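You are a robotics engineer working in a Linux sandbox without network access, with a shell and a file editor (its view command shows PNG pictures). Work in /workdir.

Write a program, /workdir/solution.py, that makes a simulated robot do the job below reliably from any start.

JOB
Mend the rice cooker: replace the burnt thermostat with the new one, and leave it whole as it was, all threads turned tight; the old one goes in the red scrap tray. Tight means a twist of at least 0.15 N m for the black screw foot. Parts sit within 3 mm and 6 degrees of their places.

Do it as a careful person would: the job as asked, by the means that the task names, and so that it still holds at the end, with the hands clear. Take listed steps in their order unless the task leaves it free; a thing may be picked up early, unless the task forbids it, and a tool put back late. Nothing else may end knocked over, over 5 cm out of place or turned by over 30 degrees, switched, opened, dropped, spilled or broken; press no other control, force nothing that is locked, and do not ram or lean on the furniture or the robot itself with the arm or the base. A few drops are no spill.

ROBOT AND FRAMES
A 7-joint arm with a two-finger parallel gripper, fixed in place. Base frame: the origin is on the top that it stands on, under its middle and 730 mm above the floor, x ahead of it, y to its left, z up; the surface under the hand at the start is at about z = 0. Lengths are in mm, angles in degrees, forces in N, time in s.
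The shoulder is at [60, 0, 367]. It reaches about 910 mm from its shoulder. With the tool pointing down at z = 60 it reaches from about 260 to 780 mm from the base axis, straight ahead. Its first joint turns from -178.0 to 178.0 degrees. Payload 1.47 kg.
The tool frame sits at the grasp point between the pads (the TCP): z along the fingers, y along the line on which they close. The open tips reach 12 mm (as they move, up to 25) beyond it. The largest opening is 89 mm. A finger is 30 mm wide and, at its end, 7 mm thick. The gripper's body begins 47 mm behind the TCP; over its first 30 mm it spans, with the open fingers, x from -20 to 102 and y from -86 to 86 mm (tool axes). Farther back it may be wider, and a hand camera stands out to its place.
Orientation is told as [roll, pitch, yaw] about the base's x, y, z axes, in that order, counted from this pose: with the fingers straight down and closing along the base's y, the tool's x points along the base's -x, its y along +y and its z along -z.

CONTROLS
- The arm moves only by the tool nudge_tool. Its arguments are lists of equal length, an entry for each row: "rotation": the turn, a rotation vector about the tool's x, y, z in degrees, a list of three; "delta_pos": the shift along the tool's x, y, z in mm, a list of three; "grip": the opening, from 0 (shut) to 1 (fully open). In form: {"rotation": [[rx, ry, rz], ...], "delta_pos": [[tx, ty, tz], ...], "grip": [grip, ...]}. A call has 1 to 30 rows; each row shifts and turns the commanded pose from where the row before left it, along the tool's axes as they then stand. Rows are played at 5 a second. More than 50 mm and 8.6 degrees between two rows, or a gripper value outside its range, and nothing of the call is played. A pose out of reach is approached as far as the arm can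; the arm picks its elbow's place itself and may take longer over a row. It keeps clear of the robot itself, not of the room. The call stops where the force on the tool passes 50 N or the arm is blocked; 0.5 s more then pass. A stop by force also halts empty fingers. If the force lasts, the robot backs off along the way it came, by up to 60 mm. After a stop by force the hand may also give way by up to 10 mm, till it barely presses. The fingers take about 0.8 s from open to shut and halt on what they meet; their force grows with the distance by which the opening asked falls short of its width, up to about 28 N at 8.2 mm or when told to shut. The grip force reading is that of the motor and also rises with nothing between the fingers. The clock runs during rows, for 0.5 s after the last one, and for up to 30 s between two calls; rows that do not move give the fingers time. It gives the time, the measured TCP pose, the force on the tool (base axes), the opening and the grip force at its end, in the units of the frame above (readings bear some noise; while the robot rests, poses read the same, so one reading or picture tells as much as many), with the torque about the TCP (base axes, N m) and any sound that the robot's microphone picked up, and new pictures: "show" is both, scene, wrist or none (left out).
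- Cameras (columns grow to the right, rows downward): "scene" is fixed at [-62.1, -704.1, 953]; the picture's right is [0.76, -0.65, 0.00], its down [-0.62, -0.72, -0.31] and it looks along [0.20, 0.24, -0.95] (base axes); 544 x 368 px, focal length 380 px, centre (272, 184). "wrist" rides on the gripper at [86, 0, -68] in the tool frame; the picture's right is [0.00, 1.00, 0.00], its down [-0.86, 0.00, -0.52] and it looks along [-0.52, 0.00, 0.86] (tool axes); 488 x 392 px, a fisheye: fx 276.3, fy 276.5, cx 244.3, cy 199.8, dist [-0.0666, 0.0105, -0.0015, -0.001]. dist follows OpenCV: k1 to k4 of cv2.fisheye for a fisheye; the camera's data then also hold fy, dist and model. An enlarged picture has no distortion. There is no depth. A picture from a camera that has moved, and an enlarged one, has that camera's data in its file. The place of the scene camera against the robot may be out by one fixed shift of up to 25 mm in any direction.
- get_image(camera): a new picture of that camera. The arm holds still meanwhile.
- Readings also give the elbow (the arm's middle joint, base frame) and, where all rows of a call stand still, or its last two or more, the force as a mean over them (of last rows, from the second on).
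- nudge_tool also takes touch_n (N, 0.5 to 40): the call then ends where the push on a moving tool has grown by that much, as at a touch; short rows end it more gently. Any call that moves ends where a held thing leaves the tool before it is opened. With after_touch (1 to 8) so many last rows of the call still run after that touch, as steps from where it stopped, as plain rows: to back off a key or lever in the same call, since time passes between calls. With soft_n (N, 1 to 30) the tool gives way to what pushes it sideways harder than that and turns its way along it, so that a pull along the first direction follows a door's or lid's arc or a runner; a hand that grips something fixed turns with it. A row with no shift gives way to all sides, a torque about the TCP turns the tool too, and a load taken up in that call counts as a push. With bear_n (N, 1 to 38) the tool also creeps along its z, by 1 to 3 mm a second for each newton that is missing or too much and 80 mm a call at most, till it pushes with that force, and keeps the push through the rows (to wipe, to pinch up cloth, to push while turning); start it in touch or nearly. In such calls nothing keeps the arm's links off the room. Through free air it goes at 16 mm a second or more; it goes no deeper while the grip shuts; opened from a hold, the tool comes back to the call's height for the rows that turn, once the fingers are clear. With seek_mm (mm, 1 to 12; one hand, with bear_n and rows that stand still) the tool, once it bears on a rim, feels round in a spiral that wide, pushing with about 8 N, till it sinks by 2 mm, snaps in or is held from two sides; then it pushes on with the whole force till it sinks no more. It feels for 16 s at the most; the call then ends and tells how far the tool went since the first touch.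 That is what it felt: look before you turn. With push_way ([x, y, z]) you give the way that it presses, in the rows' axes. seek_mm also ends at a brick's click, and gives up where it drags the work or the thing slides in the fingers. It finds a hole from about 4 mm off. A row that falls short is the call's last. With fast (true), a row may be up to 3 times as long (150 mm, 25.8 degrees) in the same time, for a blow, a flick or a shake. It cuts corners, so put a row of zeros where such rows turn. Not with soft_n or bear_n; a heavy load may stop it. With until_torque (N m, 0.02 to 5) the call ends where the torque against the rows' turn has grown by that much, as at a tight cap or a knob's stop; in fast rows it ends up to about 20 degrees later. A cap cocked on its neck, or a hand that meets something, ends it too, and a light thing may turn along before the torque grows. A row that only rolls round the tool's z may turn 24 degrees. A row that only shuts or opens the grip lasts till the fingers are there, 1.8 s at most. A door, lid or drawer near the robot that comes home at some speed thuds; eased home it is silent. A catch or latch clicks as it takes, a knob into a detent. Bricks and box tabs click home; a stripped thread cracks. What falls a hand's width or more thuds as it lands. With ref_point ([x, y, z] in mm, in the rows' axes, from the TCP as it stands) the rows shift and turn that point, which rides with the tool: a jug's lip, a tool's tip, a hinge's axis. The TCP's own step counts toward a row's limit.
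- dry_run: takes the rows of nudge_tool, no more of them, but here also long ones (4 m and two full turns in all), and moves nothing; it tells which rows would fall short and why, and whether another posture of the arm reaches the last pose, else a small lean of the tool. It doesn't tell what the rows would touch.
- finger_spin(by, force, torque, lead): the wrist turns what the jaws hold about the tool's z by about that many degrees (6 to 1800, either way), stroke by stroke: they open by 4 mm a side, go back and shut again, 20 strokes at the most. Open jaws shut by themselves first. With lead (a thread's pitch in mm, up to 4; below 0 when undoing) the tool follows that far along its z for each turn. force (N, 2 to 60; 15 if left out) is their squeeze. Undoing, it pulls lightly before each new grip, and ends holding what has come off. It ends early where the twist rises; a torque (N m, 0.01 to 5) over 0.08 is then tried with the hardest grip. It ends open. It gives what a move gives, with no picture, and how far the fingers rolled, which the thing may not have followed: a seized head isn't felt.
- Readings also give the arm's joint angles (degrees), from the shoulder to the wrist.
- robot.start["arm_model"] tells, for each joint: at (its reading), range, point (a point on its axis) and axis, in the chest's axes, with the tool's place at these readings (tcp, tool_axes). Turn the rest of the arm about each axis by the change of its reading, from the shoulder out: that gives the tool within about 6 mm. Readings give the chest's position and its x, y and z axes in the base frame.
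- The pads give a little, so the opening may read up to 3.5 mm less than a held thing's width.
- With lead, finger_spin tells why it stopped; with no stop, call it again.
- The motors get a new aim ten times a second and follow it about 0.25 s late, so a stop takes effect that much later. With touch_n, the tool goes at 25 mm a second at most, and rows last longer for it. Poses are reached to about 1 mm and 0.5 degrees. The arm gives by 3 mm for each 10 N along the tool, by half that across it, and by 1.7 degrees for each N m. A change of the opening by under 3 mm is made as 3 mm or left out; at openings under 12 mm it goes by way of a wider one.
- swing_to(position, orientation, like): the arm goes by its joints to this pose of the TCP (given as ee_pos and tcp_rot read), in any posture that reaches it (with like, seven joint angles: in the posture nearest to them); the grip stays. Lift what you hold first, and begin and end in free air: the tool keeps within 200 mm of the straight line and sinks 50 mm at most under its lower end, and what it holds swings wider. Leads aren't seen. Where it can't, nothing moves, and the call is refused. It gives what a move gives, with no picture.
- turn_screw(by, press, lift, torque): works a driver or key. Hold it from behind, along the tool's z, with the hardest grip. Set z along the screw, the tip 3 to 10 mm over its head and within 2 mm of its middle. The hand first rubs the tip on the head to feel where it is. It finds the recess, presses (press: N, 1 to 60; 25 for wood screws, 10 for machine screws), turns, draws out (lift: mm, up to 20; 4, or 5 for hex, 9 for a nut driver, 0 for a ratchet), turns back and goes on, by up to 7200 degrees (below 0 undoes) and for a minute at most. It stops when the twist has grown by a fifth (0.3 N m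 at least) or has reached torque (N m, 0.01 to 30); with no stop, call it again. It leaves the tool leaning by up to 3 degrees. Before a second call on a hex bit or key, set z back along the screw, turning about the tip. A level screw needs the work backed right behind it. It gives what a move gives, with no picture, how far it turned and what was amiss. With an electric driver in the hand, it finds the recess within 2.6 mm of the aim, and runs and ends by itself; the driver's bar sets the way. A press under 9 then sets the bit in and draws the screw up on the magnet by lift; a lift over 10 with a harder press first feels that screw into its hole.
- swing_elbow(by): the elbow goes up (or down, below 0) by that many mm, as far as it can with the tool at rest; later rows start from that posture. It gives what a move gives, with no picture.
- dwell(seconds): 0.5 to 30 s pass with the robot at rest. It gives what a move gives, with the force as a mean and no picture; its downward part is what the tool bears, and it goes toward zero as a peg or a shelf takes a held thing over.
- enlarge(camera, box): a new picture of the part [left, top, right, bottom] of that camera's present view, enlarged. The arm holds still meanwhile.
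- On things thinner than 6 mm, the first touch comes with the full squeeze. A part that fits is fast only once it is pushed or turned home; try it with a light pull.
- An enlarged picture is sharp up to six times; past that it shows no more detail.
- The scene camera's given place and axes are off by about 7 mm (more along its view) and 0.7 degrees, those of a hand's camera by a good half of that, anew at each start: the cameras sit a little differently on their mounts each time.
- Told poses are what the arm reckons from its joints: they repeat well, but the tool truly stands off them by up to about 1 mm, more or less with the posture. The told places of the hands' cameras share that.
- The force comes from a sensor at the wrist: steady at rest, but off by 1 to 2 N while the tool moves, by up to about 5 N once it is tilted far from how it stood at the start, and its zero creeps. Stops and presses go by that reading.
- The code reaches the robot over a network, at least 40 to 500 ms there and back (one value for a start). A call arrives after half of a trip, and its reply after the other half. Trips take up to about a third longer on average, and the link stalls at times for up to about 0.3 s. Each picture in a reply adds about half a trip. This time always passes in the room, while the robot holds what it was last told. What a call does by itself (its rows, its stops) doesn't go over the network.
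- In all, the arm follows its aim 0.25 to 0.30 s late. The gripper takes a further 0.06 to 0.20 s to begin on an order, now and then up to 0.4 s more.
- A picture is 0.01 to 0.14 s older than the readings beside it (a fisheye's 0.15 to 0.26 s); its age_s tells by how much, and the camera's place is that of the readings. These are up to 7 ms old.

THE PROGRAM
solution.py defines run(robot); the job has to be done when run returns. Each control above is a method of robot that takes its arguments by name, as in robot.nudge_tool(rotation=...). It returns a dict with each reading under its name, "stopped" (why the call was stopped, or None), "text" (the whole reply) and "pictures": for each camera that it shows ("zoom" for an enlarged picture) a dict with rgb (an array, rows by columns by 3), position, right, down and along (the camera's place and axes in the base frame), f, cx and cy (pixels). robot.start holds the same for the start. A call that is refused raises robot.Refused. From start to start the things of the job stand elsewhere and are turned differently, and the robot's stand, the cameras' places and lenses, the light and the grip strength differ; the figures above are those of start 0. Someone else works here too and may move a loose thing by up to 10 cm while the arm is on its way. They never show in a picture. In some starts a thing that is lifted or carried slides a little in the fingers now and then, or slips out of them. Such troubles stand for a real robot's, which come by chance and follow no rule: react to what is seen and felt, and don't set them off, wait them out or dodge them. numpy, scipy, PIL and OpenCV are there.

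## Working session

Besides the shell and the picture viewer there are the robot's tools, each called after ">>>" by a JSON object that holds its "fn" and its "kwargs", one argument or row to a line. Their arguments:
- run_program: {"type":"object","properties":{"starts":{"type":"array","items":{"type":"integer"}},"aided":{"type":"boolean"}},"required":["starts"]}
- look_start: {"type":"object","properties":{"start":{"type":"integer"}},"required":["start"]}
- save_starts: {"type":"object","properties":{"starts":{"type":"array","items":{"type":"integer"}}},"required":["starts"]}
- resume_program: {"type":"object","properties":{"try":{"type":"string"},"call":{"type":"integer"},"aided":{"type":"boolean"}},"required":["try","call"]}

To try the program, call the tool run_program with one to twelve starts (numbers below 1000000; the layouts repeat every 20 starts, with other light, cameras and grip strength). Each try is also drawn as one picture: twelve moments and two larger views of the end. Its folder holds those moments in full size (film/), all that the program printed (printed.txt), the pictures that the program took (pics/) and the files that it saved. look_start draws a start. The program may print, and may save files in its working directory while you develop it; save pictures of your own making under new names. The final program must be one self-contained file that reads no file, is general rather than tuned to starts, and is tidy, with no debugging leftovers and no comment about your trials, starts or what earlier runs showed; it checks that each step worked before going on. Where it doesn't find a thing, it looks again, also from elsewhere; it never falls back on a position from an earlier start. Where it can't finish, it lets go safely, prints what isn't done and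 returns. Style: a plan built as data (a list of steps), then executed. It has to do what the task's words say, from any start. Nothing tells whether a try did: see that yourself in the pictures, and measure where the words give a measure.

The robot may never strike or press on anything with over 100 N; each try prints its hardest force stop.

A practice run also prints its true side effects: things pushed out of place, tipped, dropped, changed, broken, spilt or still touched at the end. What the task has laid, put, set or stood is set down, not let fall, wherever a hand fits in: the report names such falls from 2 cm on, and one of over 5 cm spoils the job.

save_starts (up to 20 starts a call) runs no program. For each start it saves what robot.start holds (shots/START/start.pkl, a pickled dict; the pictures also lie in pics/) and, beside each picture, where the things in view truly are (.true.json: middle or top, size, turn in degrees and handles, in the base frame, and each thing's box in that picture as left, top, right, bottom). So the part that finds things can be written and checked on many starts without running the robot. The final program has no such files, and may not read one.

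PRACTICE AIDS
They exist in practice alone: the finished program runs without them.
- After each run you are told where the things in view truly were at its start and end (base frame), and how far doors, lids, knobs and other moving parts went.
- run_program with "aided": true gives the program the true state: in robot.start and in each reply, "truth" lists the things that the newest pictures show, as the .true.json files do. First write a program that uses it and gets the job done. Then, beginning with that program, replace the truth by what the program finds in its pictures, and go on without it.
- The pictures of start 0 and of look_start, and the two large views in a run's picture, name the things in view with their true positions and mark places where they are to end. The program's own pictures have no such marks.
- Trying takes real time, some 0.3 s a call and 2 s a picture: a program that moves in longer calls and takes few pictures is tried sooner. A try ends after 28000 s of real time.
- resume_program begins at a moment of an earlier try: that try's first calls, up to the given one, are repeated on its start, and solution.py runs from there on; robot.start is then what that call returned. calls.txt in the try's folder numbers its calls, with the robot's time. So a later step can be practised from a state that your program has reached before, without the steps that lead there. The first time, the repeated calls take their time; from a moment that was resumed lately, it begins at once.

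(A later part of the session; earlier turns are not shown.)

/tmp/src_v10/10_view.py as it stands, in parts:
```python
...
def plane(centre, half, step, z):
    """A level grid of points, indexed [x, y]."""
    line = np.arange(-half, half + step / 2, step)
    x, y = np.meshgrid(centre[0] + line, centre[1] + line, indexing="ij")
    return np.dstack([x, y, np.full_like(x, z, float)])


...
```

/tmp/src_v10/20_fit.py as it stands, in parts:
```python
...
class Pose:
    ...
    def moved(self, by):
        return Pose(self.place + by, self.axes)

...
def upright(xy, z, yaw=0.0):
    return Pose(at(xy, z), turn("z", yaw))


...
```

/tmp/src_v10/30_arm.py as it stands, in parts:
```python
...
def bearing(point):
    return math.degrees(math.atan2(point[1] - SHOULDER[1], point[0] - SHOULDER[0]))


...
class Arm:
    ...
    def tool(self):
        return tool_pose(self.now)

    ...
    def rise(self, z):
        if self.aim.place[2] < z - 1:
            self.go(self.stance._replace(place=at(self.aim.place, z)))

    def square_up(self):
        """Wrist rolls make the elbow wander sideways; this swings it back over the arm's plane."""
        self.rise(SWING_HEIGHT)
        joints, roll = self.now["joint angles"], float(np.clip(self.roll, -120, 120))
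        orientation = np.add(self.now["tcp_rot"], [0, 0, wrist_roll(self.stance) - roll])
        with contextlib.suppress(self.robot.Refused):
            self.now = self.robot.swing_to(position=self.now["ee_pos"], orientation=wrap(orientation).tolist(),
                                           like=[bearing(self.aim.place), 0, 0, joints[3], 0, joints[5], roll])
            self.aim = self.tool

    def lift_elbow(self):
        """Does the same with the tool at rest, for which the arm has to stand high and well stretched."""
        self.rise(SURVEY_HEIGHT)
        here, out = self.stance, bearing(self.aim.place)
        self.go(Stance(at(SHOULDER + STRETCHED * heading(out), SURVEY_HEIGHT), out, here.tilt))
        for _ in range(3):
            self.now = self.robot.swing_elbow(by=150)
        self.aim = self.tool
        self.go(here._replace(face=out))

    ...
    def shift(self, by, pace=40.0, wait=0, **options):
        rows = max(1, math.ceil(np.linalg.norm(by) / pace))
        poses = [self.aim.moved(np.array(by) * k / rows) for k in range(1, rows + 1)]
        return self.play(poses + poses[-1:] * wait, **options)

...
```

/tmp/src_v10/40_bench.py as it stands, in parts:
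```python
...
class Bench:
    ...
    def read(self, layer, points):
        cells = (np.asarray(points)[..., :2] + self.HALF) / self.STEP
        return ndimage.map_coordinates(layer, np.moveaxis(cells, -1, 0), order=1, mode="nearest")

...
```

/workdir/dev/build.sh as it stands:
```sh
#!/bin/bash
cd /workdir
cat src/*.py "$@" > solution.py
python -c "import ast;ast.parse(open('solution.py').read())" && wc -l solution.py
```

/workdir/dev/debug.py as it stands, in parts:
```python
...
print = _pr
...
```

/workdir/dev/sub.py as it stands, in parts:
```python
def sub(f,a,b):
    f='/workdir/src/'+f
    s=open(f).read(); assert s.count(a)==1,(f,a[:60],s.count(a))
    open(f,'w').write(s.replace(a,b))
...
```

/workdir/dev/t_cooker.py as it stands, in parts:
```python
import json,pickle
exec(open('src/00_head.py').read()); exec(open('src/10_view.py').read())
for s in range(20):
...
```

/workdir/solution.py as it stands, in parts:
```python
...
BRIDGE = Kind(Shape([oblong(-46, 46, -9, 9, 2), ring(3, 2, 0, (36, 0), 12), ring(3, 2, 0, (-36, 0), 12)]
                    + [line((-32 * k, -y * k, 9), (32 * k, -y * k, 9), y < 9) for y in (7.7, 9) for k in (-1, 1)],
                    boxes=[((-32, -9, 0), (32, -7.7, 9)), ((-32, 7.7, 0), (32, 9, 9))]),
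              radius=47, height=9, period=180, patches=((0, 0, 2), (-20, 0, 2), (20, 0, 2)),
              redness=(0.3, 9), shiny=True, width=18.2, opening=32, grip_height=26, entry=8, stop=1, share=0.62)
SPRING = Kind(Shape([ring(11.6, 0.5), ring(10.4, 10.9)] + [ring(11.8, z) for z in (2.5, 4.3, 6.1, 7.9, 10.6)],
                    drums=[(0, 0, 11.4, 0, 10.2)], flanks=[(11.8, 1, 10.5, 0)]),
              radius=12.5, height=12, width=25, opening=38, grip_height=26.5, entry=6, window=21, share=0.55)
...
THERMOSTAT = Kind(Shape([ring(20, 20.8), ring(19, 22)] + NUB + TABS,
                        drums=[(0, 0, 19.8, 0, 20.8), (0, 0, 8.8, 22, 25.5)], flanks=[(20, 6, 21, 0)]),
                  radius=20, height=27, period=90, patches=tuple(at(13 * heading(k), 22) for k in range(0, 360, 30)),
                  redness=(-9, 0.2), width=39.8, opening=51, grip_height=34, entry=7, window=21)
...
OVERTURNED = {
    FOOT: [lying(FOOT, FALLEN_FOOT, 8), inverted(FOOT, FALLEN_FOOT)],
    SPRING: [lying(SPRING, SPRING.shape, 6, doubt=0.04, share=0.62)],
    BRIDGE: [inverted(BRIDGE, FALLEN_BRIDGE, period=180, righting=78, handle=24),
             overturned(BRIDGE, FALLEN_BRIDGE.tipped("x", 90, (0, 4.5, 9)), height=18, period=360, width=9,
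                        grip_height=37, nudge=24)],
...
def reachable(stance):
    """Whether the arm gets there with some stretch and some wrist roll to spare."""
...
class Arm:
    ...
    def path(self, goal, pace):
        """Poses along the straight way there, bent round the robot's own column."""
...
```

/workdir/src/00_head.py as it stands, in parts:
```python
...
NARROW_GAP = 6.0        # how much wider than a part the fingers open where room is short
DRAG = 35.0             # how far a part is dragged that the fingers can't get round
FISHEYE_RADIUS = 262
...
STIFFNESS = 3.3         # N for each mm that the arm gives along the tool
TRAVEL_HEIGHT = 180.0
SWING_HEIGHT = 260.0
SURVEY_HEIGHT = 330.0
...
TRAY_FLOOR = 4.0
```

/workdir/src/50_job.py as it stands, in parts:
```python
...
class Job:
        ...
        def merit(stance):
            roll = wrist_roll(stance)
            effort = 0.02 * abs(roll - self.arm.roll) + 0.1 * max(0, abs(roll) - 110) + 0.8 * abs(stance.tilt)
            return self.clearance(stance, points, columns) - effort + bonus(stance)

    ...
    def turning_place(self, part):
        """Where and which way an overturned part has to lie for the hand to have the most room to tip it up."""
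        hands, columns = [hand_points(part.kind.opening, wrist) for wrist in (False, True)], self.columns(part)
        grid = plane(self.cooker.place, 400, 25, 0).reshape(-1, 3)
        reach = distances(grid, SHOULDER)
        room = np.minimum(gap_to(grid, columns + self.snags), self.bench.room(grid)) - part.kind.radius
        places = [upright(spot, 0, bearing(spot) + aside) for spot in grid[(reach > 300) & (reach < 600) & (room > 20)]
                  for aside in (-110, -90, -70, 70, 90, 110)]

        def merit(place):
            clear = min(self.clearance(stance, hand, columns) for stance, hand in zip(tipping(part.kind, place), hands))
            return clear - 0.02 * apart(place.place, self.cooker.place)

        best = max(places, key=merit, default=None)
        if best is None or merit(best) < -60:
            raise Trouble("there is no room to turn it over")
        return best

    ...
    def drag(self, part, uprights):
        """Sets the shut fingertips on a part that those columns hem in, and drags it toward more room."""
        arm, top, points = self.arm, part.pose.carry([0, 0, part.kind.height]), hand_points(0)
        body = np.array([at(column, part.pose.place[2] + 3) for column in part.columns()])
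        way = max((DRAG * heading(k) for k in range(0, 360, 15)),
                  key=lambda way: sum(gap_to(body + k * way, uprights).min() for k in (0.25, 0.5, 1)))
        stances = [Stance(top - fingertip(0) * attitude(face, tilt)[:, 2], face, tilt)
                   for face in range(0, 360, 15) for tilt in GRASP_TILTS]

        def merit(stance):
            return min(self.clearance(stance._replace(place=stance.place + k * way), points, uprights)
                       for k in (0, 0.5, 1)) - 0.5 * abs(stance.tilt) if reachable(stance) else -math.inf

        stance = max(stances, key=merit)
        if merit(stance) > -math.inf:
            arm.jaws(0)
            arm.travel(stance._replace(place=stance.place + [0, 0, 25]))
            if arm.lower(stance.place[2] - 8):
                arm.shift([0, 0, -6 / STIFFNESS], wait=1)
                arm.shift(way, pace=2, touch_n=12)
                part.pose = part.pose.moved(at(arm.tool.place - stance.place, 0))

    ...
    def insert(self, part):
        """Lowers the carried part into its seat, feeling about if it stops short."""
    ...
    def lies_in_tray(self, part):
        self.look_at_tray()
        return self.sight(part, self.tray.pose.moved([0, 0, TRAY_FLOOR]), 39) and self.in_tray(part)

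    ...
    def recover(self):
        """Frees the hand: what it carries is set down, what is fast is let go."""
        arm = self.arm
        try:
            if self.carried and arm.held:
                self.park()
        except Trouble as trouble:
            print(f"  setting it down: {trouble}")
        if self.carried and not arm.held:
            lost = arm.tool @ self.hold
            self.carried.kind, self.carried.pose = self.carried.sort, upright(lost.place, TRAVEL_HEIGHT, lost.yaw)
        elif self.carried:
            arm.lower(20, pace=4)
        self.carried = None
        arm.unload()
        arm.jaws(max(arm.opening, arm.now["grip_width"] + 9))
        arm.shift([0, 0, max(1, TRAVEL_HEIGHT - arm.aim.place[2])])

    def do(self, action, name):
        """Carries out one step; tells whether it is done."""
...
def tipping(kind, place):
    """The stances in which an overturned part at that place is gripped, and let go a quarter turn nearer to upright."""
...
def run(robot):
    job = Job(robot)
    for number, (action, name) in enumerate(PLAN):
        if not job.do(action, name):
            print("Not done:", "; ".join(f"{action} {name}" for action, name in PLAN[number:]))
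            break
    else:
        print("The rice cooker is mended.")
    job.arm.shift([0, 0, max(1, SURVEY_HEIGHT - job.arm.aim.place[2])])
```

View /workdir/runs/054_start303/film.png

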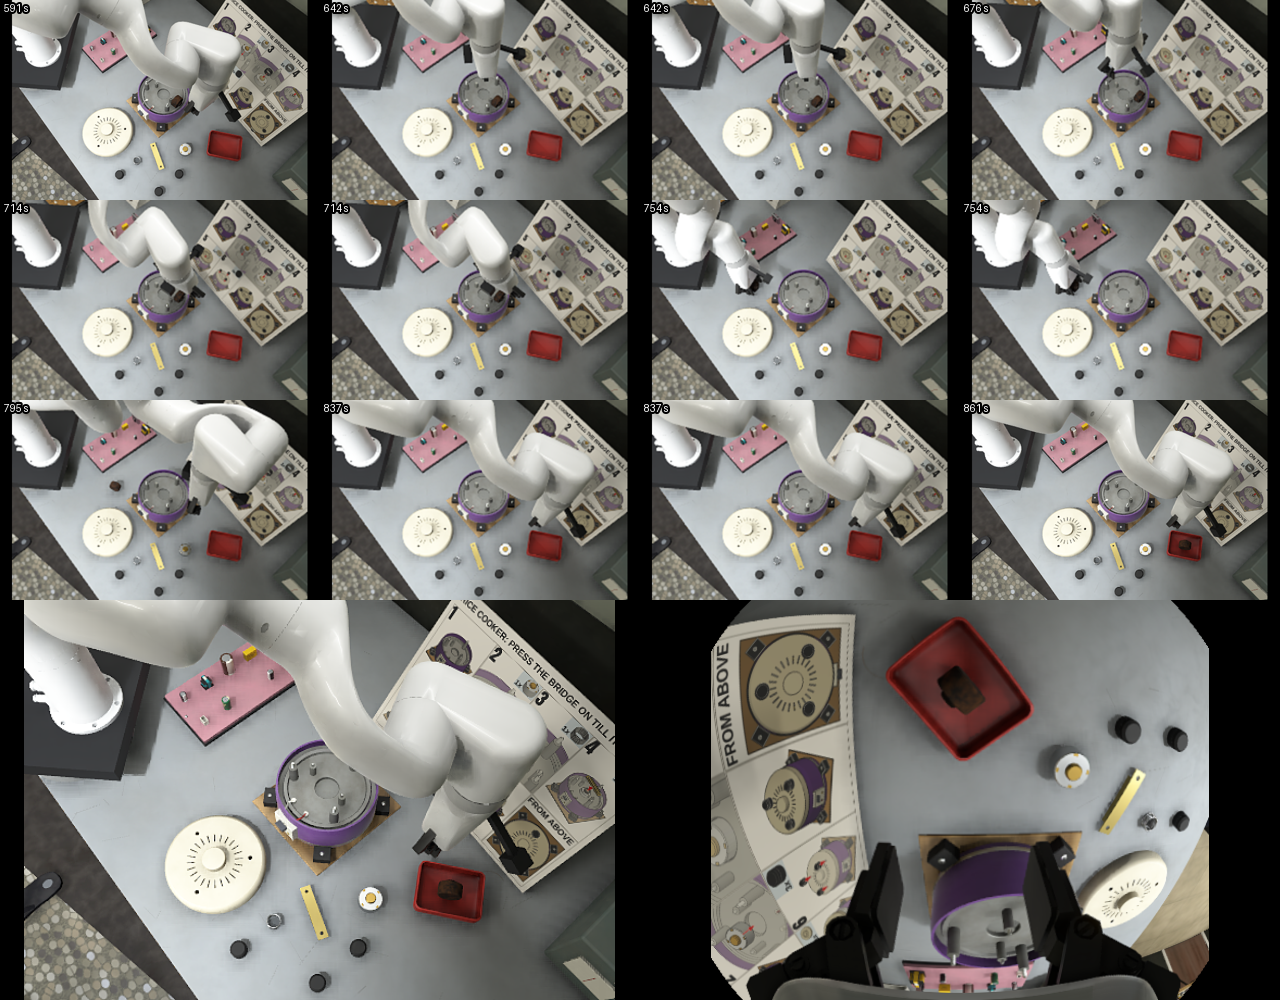

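```bash
cd /workdir; cut -c1-260 runs/054_start303/log.txt | sed -n '126,200p'; grep -l 'out of reach' runs/0[3-5]*/log.txt | while read f; do echo $f $(grep -c 'out of reach' $f); done
```

```text
   #85 nudge n1 t792 p[601.3 -197.5 237.4] r[-0.1 2.9 155.3] F[0.0 0.1 0.4] Tz0.01 w78.0 g0.1 j3 -82 j7 168   
   #86 nudge n1 t794 p[601.4 -197.2 238.5] r[-0.1 2.9 155.3] F[-0.1 0.2 0.4] Tz0.0 w78.0 g0.0 j3 -82 j7 168   
 > make_room ['burnt thermostat']
 > scrap ['burnt thermostat']
   #87 nudge n1 t794 p[600.2 -197.4 244.3] r[-0.2 3.1 155.3] F[0.2 0.0 0.4] Tz0.01 w78.0 g0.1 j3 -81 j7 166   out of reach, approached as far as the arm can: row 1 (row 1: joint 6 at its end (1 is at the shoulder); short by 15.0 mm and 0.0 degrees)
!! scrap burnt thermostat: the arm didn't get there (out of reach)
 > recover []
   #88 nudge n1 t796 p[600.3 -197.5 244.6] r[-0.2 3.1 155.3] F[0.0 0.0 0.3] Tz0.01 w78.0 g0.0 j3 -81 j7 166   
   #89 nudge n1 t797 p[600.3 -197.5 244.5] r[-0.2 3.1 155.3] F[0.0 0.0 0.4] Tz0.02 w87.2 g0.0 j3 -81 j7 166   
   #90 nudge n1 t798 p[600.4 -197.5 245.8] r[-0.2 3.2 155.4] F[-0.1 0.1 0.4] Tz0.01 w87.2 g0.1 j3 -81 j7 166   
 > make_room ['burnt thermostat']
 > scrap ['burnt thermostat']
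   #91 nudge n1 t799 p[599.4 -196.8 254.0] r[-0.2 3.4 155.3] F[-0.2 0.2 0.2] Tz0.01 w87.2 g0.0 j3 -79 j7 166   out of reach, approached as far as the arm can: row 1 (row 1: joint 6 at its end (1 is at the shoulder); short by 7.0 mm and 0.0 degrees)
!! scrap burnt thermostat: the arm didn't get there (out of reach)
 > recover []
   #92 nudge n1 t800 p[599.4 -196.6 253.8] r[-0.2 3.3 155.3] F[0.0 0.1 0.4] Tz0.01 w87.2 g0.1 j3 -79 j7 166   
   #93 nudge n1 t801 p[599.4 -196.6 253.8] r[-0.2 3.3 155.3] F[0.1 0.1 0.4] Tz0.01 w87.2 g0.1 j3 -79 j7 166   
   #94 nudge n1 t802 p[599.3 -196.6 255.0] r[-0.2 3.4 155.3] F[0.1 0.3 0.4] Tz0.01 w87.2 g0.1 j3 -79 j7 167   
 > make_room ['burnt thermostat']
 > scrap ['burnt thermostat']
   #95 nudge n1 t803 p[599.1 -196.7 260.4] r[0.3 3.5 155.4] F[0.1 0.3 0.1] Tz0.01 w87.2 g0.0 j3 -79 j7 168   
   #96 swing n0 t812 p[598.7 -197.1 260.6] r[-0.1 3.5 39.9] F[-0.1 0.0 0.2] Tz0.01 w87.2 g0.1 j3 -10 j7 120 {'position': [599.1, -196.7, 260.4], 'orientation': [0.30000000000001137, 3.5, 40.043649324282256], 'like': [-20.044489352996425, 0, 0, 28.5, 0, -95.2, 
   #97 nudge n14 t816 p[669.9 -223.2 189.3] r[0.1 -0.4 134.9] F[-0.0 0.1 0.4] Tz0.02 w87.2 g0.0 j3 6 j7 28   
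   #98 enlarge [150, 0, 340, 189]
  SEE sight tray #98 share 0.97 red 0.77 ok [709.80 -263.16 0.00] yaw 172.8 lean 0.0 
   #99 enlarge [166, 7, 322, 164]
  SEE sight burnt #99 share 0.21 red 1.01 NO [740.34 -288.92 4.00] yaw 161.3 lean 0.0 
      alts burnt 0.21 new-lying 0.22 new-inv 0.23
   #100 nudge n1 t820 p[669.8 -223.2 189.3] r[0.1 -0.4 134.8] F[-0.1 0.2 0.5] Tz0.01 w51.3 g0.1 j3 6 j7 28   
   #101 nudge n10 t823 p[312.4 -75.6 181.6] r[0.3 -0.1 70.3] F[0.1 0.1 0.5] Tz0.0 w51.3 g0.0 j3 6 j7 90   
   #102 nudge n5 t825 p[311.9 -74.9 95.5] r[0.4 -0.1 70.3] F[0.3 -0.1 0.2] Tz0.02 w51.3 g0.1 j3 8 j7 92   
   #103 enlarge [172, 128, 313, 268]
  SEE sight new-lying #103 share 0.80 red 0.45 ok [313.47 -74.82 0.00] yaw 70.6 lean 0.0 
      alts burnt 0.34 new-lying 0.80 new-inv 0.46
 > pick ['burnt thermostat']
   #104 nudge n1 t827 p[311.9 -74.9 95.6] r[0.4 -0.1 70.3] F[-0.0 0.1 0.5] Tz0.01 w51.3 g0.0 j3 8 j7 92   
   #105 nudge n5 t828 p[313.6 -74.6 65.8] r[0.3 -0.1 70.8] F[0.0 0.3 0.6] Tz0.01 w51.3 g0.0 j3 4 j7 98   
   #106 nudge n8 t831 p[313.7 -74.6 34.6] r[0.3 -0.1 70.8] F[0.1 0.2 0.5] Tz0.01 w51.3 g0.0 j3 -2 j7 99 {'touch_n': 3.0}  
   #107 nudge n1 t832 p[313.7 -74.6 34.7] r[0.3 -0.1 70.8] F[-0.1 0.1 0.7] Tz0.01 w40.0 g27.9 j3 -2 j7 99   
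   #108 nudge n4 t834 p[314.0 -75.4 190.5] r[0.3 -0.1 70.8] F[-0.1 0.1 -0.1] Tz0.0 w40.0 g27.6 j3 9 j7 88   
   #109 nudge n12 t837 p[671.5 -224.6 187.4] r[0.0 -0.5 135.2] F[0.5 0.0 0.2] Tz0.01 w40.0 g28.0 j3 8 j7 28   
   #110 enlarge [149, 0, 341, 191]
  SEE sight tray #110 share 0.77 red 1.03 ok [709.66 -263.98 0.00] yaw 172.6 lean 0.0 
   #111 enlarge [171, 197, 321, 346]
  HOLD new-lying #111 share 0.83 hold [-0.03 0.20 35.22] change [-0.37 0.29 0.52] rot [0.1 0.6 -0.1] world [671.12 -224.51 152.18] yaw 135.0 lean 0.5 
   #112 nudge n7 t841 p[710.0 -263.5 179.5] r[0.4 -0.4 82.8] F[0.1 0.2 0.0] Tz0.01 w39.6 g27.7 j3 -0 j7 75   
   #113 nudge n5 t843 p[709.7 -263.6 78.7] r[0.4 -0.4 82.9] F[0.1 0.2 -0.4] Tz0.01 w39.6 g28.4 j3 -1 j7 75   
   #114 nudge n2 t844 p[709.9 -263.6 79.2] r[0.4 -0.4 82.9] F[0.0 0.2 0.1] Tz0.01 w39.6 g27.6 j3 -1 j7 75   
   #115 nudge n8 t846 p[709.5 -263.2 42.5] r[0.4 -0.4 82.9] F[0.0 0.2 0.0] Tz0.01 w39.6 g27.7 j3 -1 j7 74 {'touch_n': 3.0}  
   #116 nudge n9 t848 p[710.0 -263.6 38.5] r[0.4 -0.4 82.9] F[0.2 0.3 1.1] Tz0.01 w39.6 g28.0 j3 -1 j7 74 {'touch_n': 3.0} stopped in row 6: the force on the tool changed by as much a 
   #117 nudge n6 t850 p[709.8 -263.7 38.5] r[0.4 -0.4 82.9] F[0.1 0.1 1.0] Tz0.01 w39.6 g28.1 j3 -1 j7 74 {'touch_n': 3.0} stopped in row 3: the force on the tool changed by as much a 
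 > release []
   #118 nudge n1 t851 p[709.7 -263.7 38.4] r[0.4 -0.4 82.9] F[0.0 0.2 0.7] Tz0.01 w48.1 g0.0 j3 -1 j7 74   
   #119 nudge n4 t853 p[709.5 -262.8 190.3] r[0.0 -0.2 82.9] F[-0.1 0.2 0.9] Tz0.0 w48.1 g0.0 j3 -2 j7 74   
   #120 nudge n9 t855 p[670.4 -223.9 190.2] r[-0.1 0.0 134.7] F[0.1 0.1 0.4] Tz0.01 w48.1 g0.0 j3 7 j7 28   
   #121 enlarge [151, 0, 340, 188]
  SEE sight tray #121 share 0.77 red 0.79 ok [709.21 -263.06 0.00] yaw 172.7 lean 0.0 
   #122 enlarge [167, 10, 323, 166]
  SEE sight new-lying #122 share 0.52 red 0.60 NO [709.87 -263.71 4.00] yaw 82.7 lean 0.0 
      alts burnt 0.23 new-lying 0.52 new-inv 0.31
!! scrap burnt thermostat: it isn't seen in the tray
 > recover []
   #123 nudge n1 t859 p[670.5 -224.0 190.2] r[-0.1 0.0 134.7] F[0.1 0.1 0.7] Tz0.0 w48.1 g0.0 j3 7 j7 28   
   #124 nudge n1 t860 p[670.5 -224.0 190.2] r[-0.1 0.0 134.7] F[0.2 0.1 0.5] Tz0.0 w57.3 g0.1 j3 7 j7 28   
   #125 nudge n1 t861 p[670.5 -224.2 191.1] r[-0.1 0.0 134.7] F[0.3 0.1 0.3] Tz0.0 w57.3 g0.1 j3 7 j7 28   
!! False
runs/032_start203/log.txt 1
runs/035_start234/log.txt 26
runs/040_start234/log.txt 2
runs/041_start234/log.txt 6
runs/047_start303/log.txt 3
runs/047_start311/log.txt 15
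runs/049_start312/log.txt 6
runs/054_start303/log.txt 12
```

```bash
cd /workdir; grep -h -E 'SEE sight (burnt|new-lying|new-inv) .* 4\.00\]' runs/0[2-5]*/log.txt | awk '{print $3,$6}' | sort | awk '{a[$1]=a[$1]" "$2} END{for(k in a) print k, a[k]}' | cut -c1-700
cat > /tmp/e.py <<'EOF'
exec(open('/workdir/dev/sub.py').read())
sub('30_arm.py','''    def square_up(self):
        """Wrist rolls make the elbow wander sideways; this swings it back over the arm's plane."""
        self.rise(SWING_HEIGHT)
''','''    def climb(self, z):
        """Rises toward that height, as far as the joints allow."""
        self.shift([0, 0, max(1, z - self.aim.place[2])])

    def square_up(self):
        """Wrist rolls make the elbow wander sideways; this swings it back over the arm's plane."""
        self.climb(SWING_HEIGHT)
''')
sub('30_arm.py','''                                           like=[bearing(self.aim.place), 0, 0, joints[3], 0, joints[5], roll])''',
'''                                           like=[bearing(self.aim.place), 0, 0, joints[3], 0, abs(joints[5]), roll])''')
sub('30_arm.py','''        self.rise(SURVEY_HEIGHT)
        here, out''','''        self.climb(SURVEY_HEIGHT)
        here, out''')
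sub('50_job.py','''        arm.shift([0, 0, max(1, TRAVEL_HEIGHT - arm.aim.place[2])])''','''        arm.climb(TRAVEL_HEIGHT)''')
sub('50_job.py','''    job.arm.shift([0, 0, max(1, SURVEY_HEIGHT - job.arm.aim.place[2])])''','''    job.arm.climb(SURVEY_HEIGHT)''')
sub('50_job.py','''self.tray.pose.moved([0, 0, TRAY_FLOOR]), 39) and''','''self.tray.pose.moved([0, 0, TRAY_FLOOR]), 39, leeway=0.06) and''')
EOF
python /tmp/e.py; cat > /tmp/b.py <<'EOF'
def body(job, robot):
    p = job.parts["spring"]; p.pose = upright(job.arm.tool.place, 180)
    print(job.do("take_off", "spring") and job.do("put_in", "spring"))
EOF
python dev/resume.py 052_start308 11 /tmp/b.py
```

```text
new-inv  0.28 0.28 0.29 0.31 0.76 0.77
new-lying  0.27 0.29 0.30 0.30 0.31 0.32 0.32 0.32 0.32 0.33 0.33 0.33 0.34 0.35 0.36 0.36 0.37 0.37 0.38 0.39 0.40 0.43 0.52 0.62 0.74 0.86
burnt  0.15 0.17 0.17 0.17 0.17 0.18 0.18 0.19 0.19 0.19 0.20 0.21 0.21 0.21 0.21 0.21 0.22 0.22 0.23 0.23 0.23 0.24 0.24 0.26 0.27 0.52 0.53 0.53 0.55 0.56 0.56 0.57 0.57 0.57 0.57 0.58 0.59 0.59 0.60 0.60 0.60 0.60 0.61 0.61 0.61 0.62 0.62 0.62 0.62 0.62 0.63 0.63 0.63 0.63 0.63 0.63 0.63 0.63 0.64 0.64 0.64 0.64 0.64 0.64 0.64 0.65 0.66 0.66 0.67 0.67 0.67 0.67 0.68 0.68 0.68 0.68 0.68 0.68 0.68 0.68 0.69 0.69 0.69 0.70 0.70 0.70 0.70 0.70 0.70 0.70 0.70 0.70 0.71 0.71 0.71 0.71 0.71 0.71 0.72 0.72 0.72 0.72 0.72 0.72 0.74 0.74 0.75 0.75 0.76 0.77 0.78 0.79 0.82
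2074 solution.py
[(0, 26, 'foot 1'), (1, 92, 'foot 2'), (2, 164, 'foot 3'), (3, 231, 'shell'), (4, 250, 'bridge'), (5, 284, 'spring'), (6, 302, 'burnt thermostat'), (7, 328, 'new thermostat'), (8, 527, 'spring'), (9, 618, 'bridge'), (10, 702, 'bridge'), (11, 720, 'spring')]
```

>>> {"fn": "resume_program", "kwargs": {
  "try": "052_start308",
  "call": 735,
  "aided": true
}}

```text
start 308: the program ran to its end; ended at 1373 s after 117 calls; force stops 1, the hardest at 50 N; side effects: none; picture: runs/055_start308/film.png
truly, at the start (base frame, mm): new thermostat middle [282.0, -475.0, 14.0], turned 19.0 degrees; cream base shell middle [217.0, -280.0, 107.0], turned -90.0 degrees; black screw foot middle [277.0, -280.0, 121.0], turned -90.0 degrees; black screw foot middle [187.0, -332.0, 121.0], turned -90.0 degrees; black screw foot middle [187.0, -228.0, 121.0], turned -90.0 degrees; scrap tray top [91.0, -484.0, 4.0], turned -93.0 degrees; red scrap tray middle [91.0, -484.0, 13.0], turned -93.0 degrees
truly, at the end (base frame, mm): 
take_off spring: it lay where the fingers can't get round it
True
```

```bash
cd /workdir; grep -v '^   #' runs/055_start308/log.txt | grep -v alts | cut -c1-170; grep -n -B12 -A6 -E 'passed|50 N|stopped.*force on the tool [^c]' runs/055_start308/log.txt | cut -c1-230 | head -60
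```

```text
 > take_off ['spring']
  COOKER [217.20 -279.85 89.00] yaw -0.0 lean 0.0 shares [0.1, 0.9]
  SEE in_cooker spring #5 share 0.26 red 0.88 NO [217.18 -279.55 86.85] yaw 90.0 lean 0.8 TRUE [249.0, -278.0, 84.0] z0 67.0 yaw 134.0 tilt 90
 > retrieve ['spring']
  SEE sight_fallen spring-lying #11 share 0.70 red 0.05 ok [249.15 -278.05 71.66] yaw -135.7 lean 0.8 TRUE [249.0, -278.0, 84.0] z0 67.0 yaw 134.0 tilt 90
 > drag ['spring']
!! take_off spring: it lay where the fingers can't get round it
 > recover []
 > take_off ['spring']
  COOKER [217.40 -280.00 89.00] yaw -0.0 lean 0.0 shares [0.1, 0.9]
  SEE in_cooker spring #25 share 0.28 red 0.92 NO [217.68 -279.59 85.95] yaw 90.0 lean 0.6 TRUE [253.0, -265.0, 84.0] z0 67.0 yaw 134.0 tilt 90
 > retrieve ['spring']
  SEE sight_fallen spring-lying #31 share 0.71 red 0.05 ok [255.61 -264.61 71.61] yaw 43.6 lean 4.7 TRUE [253.0, -265.0, 84.0] z0 67.0 yaw 134.0 tilt 90
  CRAMPED [255.6 -264.6 99.0] face 314 tilt 0 width 12.0 clear -0.0
 > park []
  SPOT spring-lying [337.4 -130.0]
  HOLD spring-lying #43 share 0.78 hold [-0.56 -0.20 30.41] change [-0.07 -0.00 0.82] rot [-0.1 0.1 0.4] world [337.51 -129.22 33.41] yaw -0.7 lean 1.0 TRUE [337.0, -130.
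 > release []
 > put_in ['spring']
  COOKER [217.80 -279.68 89.00] yaw -0.0 lean 0.0 shares [0.07, 0.9]
  SEE in_cooker spring #52 share 0.30 red 0.88 NO [218.02 -279.41 86.71] yaw 90.0 lean 1.0 TRUE [337.0, -129.0, 12.0] z0 -5.0 yaw 91.0 tilt 90
  SEATED False [150.09 -119.26 -86.00] yaw -90.1 lean 0.0
  SEE sight spring-lying #56 share 0.82 red 0.13 ok [335.48 -128.63 0.00] yaw 0.8 lean 0.0 TRUE [337.0, -129.0, 12.0] z0 -5.0 yaw 91.0 tilt 90
 > turn_over ['spring']
  TURNPLACE [192.80 -579.68 0.00] yaw 32.9 lean 0.0 roll -110 clear [44, 35]
 > pick ['spring']
  HOLD spring-lying #67 share 0.80 hold [0.33 -0.24 27.47] change [-0.04 -0.21 -0.23] rot [-0.1 -0.6 -1.5] world [193.28 -579.42 36.24] yaw 34.3 lean 0.5 TRUE [193.0, -57
 > release []
  SEE sight spring-lying #77 share 0.72 red 0.07 ok [192.77 -580.44 0.00] yaw 30.8 lean 0.0 TRUE [193.0, -580.0, 12.0] z0 -5.0 yaw 121.0 tilt 90
 > turn_over ['spring']
  TURNPLACE [192.80 -579.68 0.00] yaw 32.9 lean 0.0 roll -110 clear [44, 35]
 > release []
  SEE sight spring #96 share 0.85 red 0.01 ok [191.54 -579.35 0.00] yaw 30.8 lean 0.0 
 > pick ['spring']
  HOLD spring #106 share 0.85 hold [0.61 0.15 27.89] change [-0.03 0.13 -0.11] rot [0.1 -0.6 0.0] world [217.86 -279.33 114.81] yaw -90.1 lean 0.6 TRUE [218.0, -280.0, 12
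 > insert ['spring']
  COOKER [217.22 -279.72 89.00] yaw -0.0 lean 0.0 shares [0.12, 0.86]
 > release []
  COOKER [217.52 -279.77 89.00] yaw -0.0 lean 0.0 shares [0.07, 0.88]
  SEE in_cooker spring #117 share 0.83 red 0.87 ok [217.56 -280.15 86.74] yaw 90.0 lean 1.1 
  SEATED True [-0.38 -0.04 0.74] yaw -0.0 lean 1.1
!! True
12-   #8 nudge n8 t1174 p[217.3 -279.5 219.8] r[0.0 -0.3 44.6] F[-1.0 0.5 0.1] Tz0.0 w88.8 g0.0 j3 34 j7 61   
13-   #9 enlarge [130, 49, 355, 274]
14-   #10 nudge n15 t1178 p[217.2 -280.0 219.6] r[-0.1 -0.1 144.3] F[-0.8 0.5 -0.0] Tz0.01 w88.8 g0.0 j3 17 j7 -31   
15-   #11 enlarge [131, 50, 355, 275]
16-  SEE sight_fallen spring-lying #11 share 0.70 red 0.05 ok [249.15 -278.05 71.66] yaw -135.7 lean 0.8 TRUE [249.0, -278.0, 84.0] z0 67.0 yaw 134.0 tilt 90
17- > drag ['spring']
18-   #12 nudge n1 t1192 p[217.2 -280.1 219.7] r[-0.1 -0.1 144.3] F[-0.9 0.4 -0.1] Tz0.01 w0.0 g22.7 j3 17 j7 -31   
19-   #13 nudge n14 t1195 p[249.3 -278.0 179.0] r[0.0 0.2 -104.7] F[-0.7 0.0 -0.2] Tz0.01 w0.0 g22.6 j3 4 j7 -132   
20-   #14 nudge n3 t1196 p[249.3 -277.9 145.4] r[0.0 0.3 -104.8] F[-0.4 0.0 -0.4] Tz0.0 w0.0 g22.7 j3 3 j7 -132   
21-   #15 nudge n22 t1201 p[249.7 -278.3 118.9] r[0.0 0.3 -104.8] F[-1.3 0.5 0.4] Tz0.0 w0.0 g22.3 j3 3 j7 -131 {'touch_n': 3.0} stopped in row 20: the force on the tool changed by as much  
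22-   #16 nudge n4 t1202 p[249.8 -278.4 119.0] r[-0.1 0.3 -104.8] F[-1.2 0.5 0.6] Tz0.0 w0.0 g21.6 j3 3 j7 -131 {'touch_n': 3.0} stopped in row 3: the force on the tool changed by as much a 
23-   #17 nudge n2 t1203 p[249.7 -278.3 118.9] r[0.0 0.2 -104.8] F[-1.5 0.7 4.6] Tz0.01 w0.0 g22.0 j3 3 j7 -131   
24:   #18 nudge n18 t1206 p[254.4 -261.2 119.0] r[-0.1 0.3 -104.8] F[-0.9 0.4 0.5] Tz0.0 w0.0 g22.7 j3 4 j7 -129 {'touch_n': 12} stopped in row 12: the force on the tool passed its limit at 
25-!! take_off spring: it lay where the fingers can't get round it
26- > recover []
27-   #19 nudge n1 t1207 p[254.9 -262.1 119.1] r[-0.1 0.3 -104.8] F[-1.3 0.5 0.4] Tz0.01 w0.0 g22.7 j3 4 j7 -129   
28-   #20 nudge n1 t1208 p[255.1 -262.4 119.6] r[0.1 0.1 -104.8] F[-0.9 0.2 1.1] Tz-0.01 w10.0 g0.0 j3 4 j7 -129   
29-   #21 nudge n2 t1209 p[254.3 -261.1 179.7] r[0.2 0.1 -104.8] F[-1.0 0.2 0.4] Tz0.0 w10.0 g0.0 j3 3 j7 -130   
30- > take_off ['spring']
```

```bash
cd /workdir; grep -n -A3 '^ *753\b' runs/055_start308/calls.txt | cut -c1-400 | head; sed -n '1,3p' runs/055_start308/calls.txt | cut -c1-200; cat > /tmp/e.py <<'EOF'
exec(open('/workdir/dev/sub.py').read())
sub('50_job.py','''                arm.shift([0, 0, -6 / STIFFNESS], wait=1)
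                arm.shift(way, pace=2, touch_n=12)
''','''                arm.shift(way, pace=1, bear_n=4, touch_n=10)
''')
sub('00_head.py','DRAG = 35.0 ','DRAG = 30.0 ')
EOF
python /tmp/e.py; python dev/resume.py 052_start308 11 /tmp/b.py >/dev/null
```

```text
753:753 1206.0 s nudge_tool
754-754 1206.8 s nudge_tool
755-755 1207.9 s nudge_tool
756-756 1208.9 s nudge_tool
1 3.5 s nudge_tool
2 3.6 s get_image
3 3.7 s enlarge
```

>>> {"fn": "resume_program", "kwargs": {
  "try": "052_start308",
  "call": 735,
  "aided": true
}}

```text
start 308: the program ran to its end; ended at 1662 s after 281 calls; force stops 0; side effects: none; picture: runs/056_start308/film.png
truly, at the start (base frame, mm): new thermostat middle [282.0, -475.0, 14.0], turned 19.0 degrees; cream base shell middle [217.0, -280.0, 107.0], turned -90.0 degrees; black screw foot middle [277.0, -280.0, 121.0], turned -90.0 degrees; black screw foot middle [187.0, -332.0, 121.0], turned -90.0 degrees; black screw foot middle [187.0, -228.0, 121.0], turned -90.0 degrees; scrap tray top [91.0, -484.0, 4.0], turned -93.0 degrees; red scrap tray middle [91.0, -484.0, 13.0], turned -93.0 degrees
truly, at the end (base frame, mm): new thermostat middle [217.0, -280.0, 78.0], turned 0.0 degrees; coil spring middle [217.0, -280.0, 92.0], turned 20.0 degrees; cream base shell middle [-2.0, -312.0, 19.0], turned -140.0 degrees; metal bridge middle [218.0, -480.0, 5.0], turned -100.0 degrees; black screw foot middle [-14.0, -460.0, 10.0], turned -47.0 degrees; black screw foot middle [-14.0, -541.0, 10.0], turned -34.0 degrees; black screw foot middle [116.0, -601.0, 10.0], turned 84.0 degrees; burnt thermostat middle [83.0, -486.0, 18.0], turned 177.0 degrees; scrap tray top [82.0, -486.0, 4.0],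 turned -94.0 degrees; rice cooker leaflet middle [485.0, -344.0, 133.0], turned -105.0 degrees; red scrap tray middle [82.0, -486.0, 13.0], turned -94.0 degrees; green round capacitor middle [201.0, -2.0, 25.0], turned 90.0 degrees; large brown capacitor middle [255.0, 66.0, 32.0], turned 0.0 degrees; small teal transformer middle [201.0, 66.0, 22.0], turned -90.0 degrees; yellow block capacitor middle [309.0, 66.0, 22.0], turned 0.0 degrees; black round capacitor middle [147.0, 66.0, 22.0], turned 0.0 degrees
take_off spring: it lay where the fingers can't get round it
put_in spring: the arm didn't get there (out of reach)
put_in spring: the arm didn't get there (out of reach)
put_in spring: the arm didn't get there (out of reach)
  setting it down: the arm didn't get there (out of reach)
True
```

```bash
cd /workdir; grep -A8 ' > drag' runs/056_start308/log.txt | cut -c1-230;  grep -E 'SPOT|TURNPLACE|SEE sight|!!' runs/056_start308/log.txt | cut -c1-150; grep -m1 -B14 -A22 'out of reach' runs/056_start308/log.txt | cut -c1-250
```

```text
 > drag ['spring']
   #12 nudge n1 t1190 p[217.3 -280.1 220.1] r[-0.1 -0.1 144.6] F[-0.7 0.4 -0.1] Tz0.01 w0.0 g22.7 j3 16 j7 -31   
   #13 nudge n14 t1193 p[249.6 -277.9 178.9] r[-0.2 0.2 -104.5] F[-1.1 0.5 0.4] Tz0.01 w0.0 g22.9 j3 3 j7 -132   
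   #14 nudge n3 t1194 p[249.4 -277.8 145.6] r[-0.2 0.1 -104.7] F[-0.8 0.1 -0.4] Tz0.0 w0.0 g22.6 j3 3 j7 -131   
   #15 nudge n22 t1199 p[249.4 -278.3 118.9] r[-0.2 0.1 -104.7] F[-0.9 0.3 0.5] Tz0.01 w0.0 g21.5 j3 2 j7 -131 {'touch_n': 3.0} stopped in row 20: the force on the tool changed by as much  
   #16 nudge n4 t1200 p[249.4 -278.3 119.0] r[-0.2 0.1 -104.7] F[-0.9 0.1 0.4] Tz0.0 w0.0 g21.8 j3 2 j7 -131 {'touch_n': 3.0} stopped in row 2: the force on the tool changed by as much a 
   #17 nudge n30 t1206 p[257.5 -249.0 119.0] r[0.1 0.3 -104.7] F[-1.3 -0.6 2.5] Tz-0.01 w0.0 g21.7 j3 4 j7 -128 {'bear_n': 4, 'touch_n': 10}  
   #18 nudge n1 t1207 p[257.3 -248.6 119.0] r[0.2 0.2 -104.7] F[-1.1 -1.5 3.3] Tz-0.01 w0.0 g21.8 j3 4 j7 -128 {'bear_n': 4, 'touch_n': 10}  
!! take_off spring: it lay where the fingers can't get round it
  SEE sight_fallen spring-lying #11 share 0.69 red 0.06 ok [249.12 -278.27 72.00] yaw -134.9 lean 0.0 TRUE [249.0, -278.0, 84.0] z0 67.0 yaw 134.0 til
!! take_off spring: it lay where the fingers can't get round it
  SEE sight_fallen spring-lying #31 share 0.72 red 0.05 ok [257.94 -255.27 72.12] yaw -136.1 lean 1.6 TRUE [258.0, -255.0, 84.0] z0 67.0 yaw 134.0 til
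  SPOT spring-lying [337.5 -129.6]
  SEE sight spring-lying #55 share 0.81 red 0.06 ok [338.26 -130.87 0.00] yaw -59.3 lean 0.0 TRUE [337.0, -130.0, 12.0] z0 -5.0 yaw -149.0 tilt 90
  TURNPLACE [192.61 -579.50 0.00] yaw 32.9 lean 0.0 roll -110 clear [44, 35]
  SEE sight spring-lying #75 share 0.79 red 0.02 ok [191.63 -580.17 0.00] yaw 33.8 lean 0.0 TRUE [190.0, -582.0, 12.0] z0 -5.0 yaw -57.0 tilt 90
  TURNPLACE [192.61 -579.50 0.00] yaw 32.9 lean 0.0 roll -110 clear [44, 35]
!! put_in spring: the arm didn't get there (out of reach)
  SPOT spring-lying [337.6 -129.5]
  SEE sight spring-lying #112 share 0.73 red 0.06 ok [337.13 -125.60 0.00] yaw -68.7 lean 0.0 TRUE [337.0, -126.0, 12.0] z0 -5.0 yaw -170.0 tilt 90
  TURNPLACE [192.01 -579.79 0.00] yaw 32.8 lean 0.0 roll -110 clear [45, 34]
  SEE sight spring-lying #131 share 0.69 red 0.03 ok [188.92 -581.35 0.00] yaw -150.4 lean 0.0 TRUE [190.0, -581.0, 12.0] z0 -5.0 yaw -57.0 tilt 90
  TURNPLACE [192.01 -579.79 0.00] yaw 32.8 lean 0.0 roll -110 clear [45, 34]
  SEE sight spring-lying #149 share 0.70 red 0.03 ok [188.80 -581.90 0.00] yaw -143.1 lean 0.0 TRUE [190.0, -581.0, 12.0] z0 -5.0 yaw 121.0 tilt 90
  TURNPLACE [192.01 -579.79 0.00] yaw 32.8 lean 0.0 roll -110 clear [45, 34]
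  SEE sight spring-lying #169 share 0.78 red 0.05 ok [192.80 -580.34 0.00] yaw 33.9 lean 0.0 TRUE [191.0, -582.0, 12.0] z0 -5.0 yaw -57.0 tilt 90
  TURNPLACE [192.01 -579.79 0.00] yaw 32.8 lean 0.0 roll -110 clear [45, 34]
!! put_in spring: the arm didn't get there (out of reach)
  SPOT spring-lying [337.0 -129.8]
  SEE sight spring-lying #207 share 0.74 red 0.06 ok [333.47 -127.94 0.00] yaw -81.2 lean 0.0 TRUE [334.0, -127.0, 12.0] z0 -5.0 yaw -170.0 tilt 90
  TURNPLACE [191.83 -579.70 0.00] yaw 32.8 lean 0.0 roll -110 clear [45, 34]
  SEE sight spring-lying #227 share 0.75 red 0.03 ok [192.46 -579.91 0.00] yaw 35.1 lean 0.0 TRUE [191.0, -581.0, 12.0] z0 -5.0 yaw -55.0 tilt 90
  TURNPLACE [191.83 -579.70 0.00] yaw 32.8 lean 0.0 roll -110 clear [45, 34]
!! put_in spring: the arm didn't get there (out of reach)
  SPOT spring-lying [336.8 -129.7]
!!   setting it down: the arm didn't get there (out of reach)
  SEE sight spring #260 share 0.87 red -0.00 ok [185.39 -584.96 0.00] yaw 35.1 lean 0.0 TRUE [186.0, -585.0, 6.0] z0 0.0 yaw -35.0 tilt 0
!! True
   #73 nudge n1 t1307 p[191.3 -580.1 180.2] r[0.0 0.2 -147.2] F[-0.8 0.2 0.0] Tz0.01 w38.1 g0.0 j3 28 j7 -97   
   #74 nudge n5 t1308 p[191.7 -580.7 87.3] r[0.0 0.2 -147.3] F[-0.8 0.3 -0.2] Tz0.0 w38.1 g0.0 j3 25 j7 -94   
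   #75 enlarge [187, 144, 296, 253]
  SEE sight spring-lying #75 share 0.79 red 0.02 ok [191.63 -580.17 0.00] yaw 33.8 lean 0.0 TRUE [190.0, -582.0, 12.0] z0 -5.0 yaw -57.0 tilt 90
      alts spring 0.68 spring-lying 0.79
 > turn_over ['spring']
  TURNPLACE [192.61 -579.50 0.00] yaw 32.9 lean 0.0 roll -110 clear [44, 35]
   #76 nudge n1 t1311 p[191.7 -580.7 87.4] r[0.0 0.2 -147.3] F[-0.8 0.6 0.3] Tz0.0 w38.1 g0.0 j3 25 j7 -94   
   #77 nudge n8 t1313 p[202.2 -573.9 56.7] r[-0.1 -29.8 -146.1] F[-0.8 0.5 0.5] Tz0.05 w38.1 g0.0 j3 3 j7 -59   
   #78 nudge n5 t1315 p[202.4 -573.5 57.4] r[0.5 -29.9 -146.4] F[-1.4 0.3 0.6] Tz0.08 w38.1 g0.1 j3 2 j7 -59   
   #79 nudge n7 t1317 p[201.7 -573.2 32.1] r[0.4 -30.0 -146.4] F[-1.3 0.0 0.6] Tz0.06 w38.1 g0.1 j3 3 j7 -56 {'touch_n': 3.0}  
   #80 nudge n1 t1318 p[201.5 -573.3 32.2] r[0.4 -30.0 -146.4] F[-1.3 0.1 0.8] Tz0.06 w23.3 g25.4 j3 3 j7 -56   
   #81 nudge n2 t1319 p[201.3 -572.1 73.0] r[0.3 -29.9 -146.4] F[-1.1 0.5 -0.4] Tz0.06 w23.3 g25.7 j3 4 j7 -60   
   #82 nudge n11 t1323 p[173.8 -590.3 74.9] r[1.1 54.7 -145.4] F[-0.9 0.3 0.2] Tz-0.06 w23.3 g25.4 j3 30 j7 -127   
   #83 nudge n3 t1324 p[173.6 -589.3 74.1] r[0.3 54.7 -146.1] F[-1.3 1.1 0.2] Tz-0.14 w23.3 g25.2 j3 30 j7 -126   out of reach, approached as far as the arm can: row 1 (row 1: the arm is stretched; short by 32.0 mm and 0.0 degrees)
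   #84 nudge n7 t1326 p[173.6 -587.9 329.1] r[0.4 54.8 -146.0] F[-1.1 0.4 -0.1] Tz-0.05 w23.3 g25.7 j3 35 j7 -111   
   #85 nudge n15 t1330 p[160.6 -529.5 329.4] r[-0.4 54.7 100.9] F[-1.0 1.0 0.6] Tz0.16 w23.3 g25.9 j3 40 j7 -176   
   #86 swing n0 t1331 p[160.2 -530.9 329.3] r[-0.4 54.8 101.0] F[-0.7 0.3 -0.3] Tz0.15 w23.3 g25.6 j3 40 j7 -175 {'by': 150}  out of reach, approached as far as the arm can: row 1
   #87 swing n0 t1332 p[160.2 -530.9 329.3] r[-0.4 54.8 101.0] F[-0.7 0.3 -0.3] Tz0.15 w23.3 g26.1 j3 40 j7 -175 {'by': 150}  out of reach, approached as far as the arm can: row 1
   #88 swing n0 t1333 p[160.2 -530.9 329.3] r[-0.4 54.8 101.0] F[-0.7 0.3 -0.3] Tz0.15 w23.3 g26.0 j3 40 j7 -175 {'by': 150}  out of reach, approached as far as the arm can: row 1
   #89 nudge n2 t1334 p[171.7 -589.6 330.0] r[-0.2 54.8 101.1] F[-1.1 0.4 0.8] Tz0.2 w23.3 g26.2 j3 1 j7 -173   
   #90 nudge n15 t1338 p[177.7 -589.0 72.8] r[-0.1 54.9 -146.6] F[-0.3 0.8 0.2] Tz-0.05 w23.3 g25.3 j3 28 j7 -127   
   #91 nudge n3 t1339 p[177.4 -589.8 72.4] r[0.1 54.8 -146.7] F[-0.8 0.7 -0.1] Tz-0.06 w23.3 g25.4 j3 28 j7 -127   out of reach, approached as far as the arm can: row 1 (row 1: the arm is stretched; short by 30.0 mm and 0.0 degrees)
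!! put_in spring: the arm didn't get there (out of reach)
 > recover []
 > park []
  SPOT spring-lying [337.6 -129.5]
   #92 nudge n3 t1340 p[177.5 -589.7 184.4] r[0.1 54.9 -146.7] F[-1.1 0.8 0.2] Tz-0.12 w23.3 g26.2 j3 35 j7 -122   
   #93 nudge n18 t1345 p[339.4 -141.0 184.9] r[-0.1 -30.2 100.2] F[-0.9 0.0 0.0] Tz-0.09 w23.3 g25.1 j3 60 j7 29   
   #94 nudge n5 t1346 p[339.0 -140.7 67.4] r[-0.1 -30.1 100.2] F[-0.6 0.0 -1.0] Tz-0.07 w23.3 g25.9 j3 44 j7 42   
   #95 enlarge [191, 205, 292, 306]
  HOLD spring-lying #95 share 0.90 hold [6.50 0.07 33.16] change [0.81 0.12 -0.74] rot [0.1 -0.1 0.3] world [337.04 -129.86 35.45] yaw -80.2 lean 0.4 TRUE [336.0, -128.0, 47.0] z0 30.0 yaw -171.0 tilt 92
   #96 nudge n2 t1348 p[339.4 -139.5 67.7] r[-0.1 -30.1 100.3] F[-0.5 -0.1 0.0] Tz-0.06 w23.3 g25.9 j3 44 j7 42   
   #97 nudge n7 t1350 p[339.6 -139.8 36.4] r[-0.1 -30.1 100.2] F[-0.8 0.2 0.0] Tz-0.08 w23.3 g25.7 j3 38 j7 43 {'touch_n': 3.0}  
   #98 nudge n9 t1351 p[339.6 -139.5 32.4] r[-0.1 -30.1 100.2] F[-1.1 0.1 0.2] Tz-0.11 w23.3 g25.5 j3 38 j7 43 {'touch_n': 3.0} stopped in row 5: the force on the tool changed by as much a 
   #99 nudge n7 t1352 p[339.6 -139.4 32.4] r[-0.1 -30.1 100.2] F[-1.1 0.2 0.2] Tz-0.11 w23.3 g26.1 j3 38 j7 43 {'touch_n': 3.0} stopped in row 2: the force on the tool changed by as much a 
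 > release []
```

```bash
cd /workdir; cat > /tmp/e.py <<'EOF'
exec(open('/workdir/dev/sub.py').read())
sub('50_job.py','''        best = max(places, key=merit, default=None)
        if best is None or merit(best) < -60:''','''        places = [place for place in places if all(map(reachable, tipping(part.kind, place)))]
        best = max(places, key=merit, default=None)
        if best is None or merit(best) < -60:''')
EOF
python /tmp/e.py; dev/build.sh; cat > /tmp/t.py <<'EOF'
import sys; sys.path.insert(0,'/workdir')
from solution import *
print([reachable(s) for s in tipping(OVERTURNED[SPRING][0], upright((192.6,-579.5),0,32.9))])
for k in (OVERTURNED[SPRING][0],OVERTURNED[BRIDGE][0],OVERTURNED[THERMOSTAT][0]):
  for aside in (70,90,110):
    ok=[r for r in range(300,601,10) if all(map(reachable,tipping(k,upright((60+r,0),0,aside))))]
    print(aside,ok[0],ok[-1])
EOF
python /tmp/t.py; grep -h TURNPLACE runs/0[2-5]*/log.txt | awk '{gsub(/\[/,"",$2); r=sqrt(($2-60)^2+$3^2); print int(r/20)*20, ($10<0?-$10:$10)}' | sort | uniq -c
cat > /tmp/b.py <<'EOF'
def body(job, robot):
    p = job.parts["bridge"]; p.pose = upright(job.arm.tool.place, 180)
    print(job.do("clip_on", "bridge"))
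EOF
python dev/resume.py 052_start310 9 /tmp/b.py > /dev/null
```

```text
1901 solution.py
[True, False]
70 300 600
90 300 600
110 300 560
70 300 600
90 300 600
110 300 520
70 300 600
90 300 600
110 300 560
      2 300 110
      3 340 70
      2 440 110
      1 480 110
      4 500 110
      8 520 110
      5 540 110
      5 540 90
     13 560 110
      3 560 70
      4 560 90
     20 580 110
```

>>> {"fn": "resume_program", "kwargs": {
  "try": "052_start310",
  "call": 434,
  "aided": true
}}

```text
start 310: the program ran to its end; ended at 1220 s after 167 calls; force stops 0; side effects: none; picture: runs/057_start310/film.png
truly, at the start (base frame, mm): new thermostat middle [683.0, 102.0, 14.0], turned 88.0 degrees; cream base shell middle [480.0, 217.0, 107.0], turned 0.0 degrees; black screw foot middle [480.0, 277.0, 121.0], turned 0.0 degrees; black screw foot middle [532.0, 187.0, 121.0], turned 0.0 degrees; black screw foot middle [428.0, 187.0, 121.0], turned 0.0 degrees; scrap tray top [677.0, 227.0, 4.0], turned 41.0 degrees
truly, at the end (base frame, mm): new thermostat middle [480.0, 217.0, 78.0], turned 91.0 degrees; coil spring middle [480.0, 217.0, 92.0], turned 1.0 degrees; cream base shell middle [460.0, -13.0, 19.0], turned -40.0 degrees; metal bridge middle [461.0, 113.0, 7.0], turned 0.0 degrees; black screw foot middle [331.0, 87.0, 10.0], turned 130.0 degrees; black screw foot middle [581.0, -63.0, 10.0], turned 33.0 degrees; black screw foot middle [689.0, -33.0, 10.0], turned 109.0 degrees; burnt thermostat middle [674.0, 228.0, 24.0], turned 41.0 degrees; scrap tray top [677.0, 227.0, 4.0], turned 41.0 degrees; red scrap tray middle [677.0, 227.0, 13.0], turned 41.0 degrees; rice cooker leaflet middle [630.0, 428.0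, 133.0], turned -3.0 degrees; green round capacitor middle [202.0, 201.0, 25.0], turned 180.0 degrees; short white header middle [202.0, 147.0, 18.0], turned 0.0 degrees; black round capacitor middle [202.0, 309.0, 22.0], turned 0.0 degrees; large yellow transformer middle [202.0, 363.0, 27.0], turned 180.0 degrees; large brown capacitor middle [134.0, 255.0, 32.0], turned 90.0 degrees
clip_on bridge: the hand can't get at it
clip_on bridge: the hand can't get at it
clip_on bridge: the hand can't get at it
clip_on bridge: the hand can't get at it
clip_on bridge: the hand can't get at it
clip_on bridge: it lay where the fingers can't get round it
clip_on bridge: the hand can't get at it
False
```

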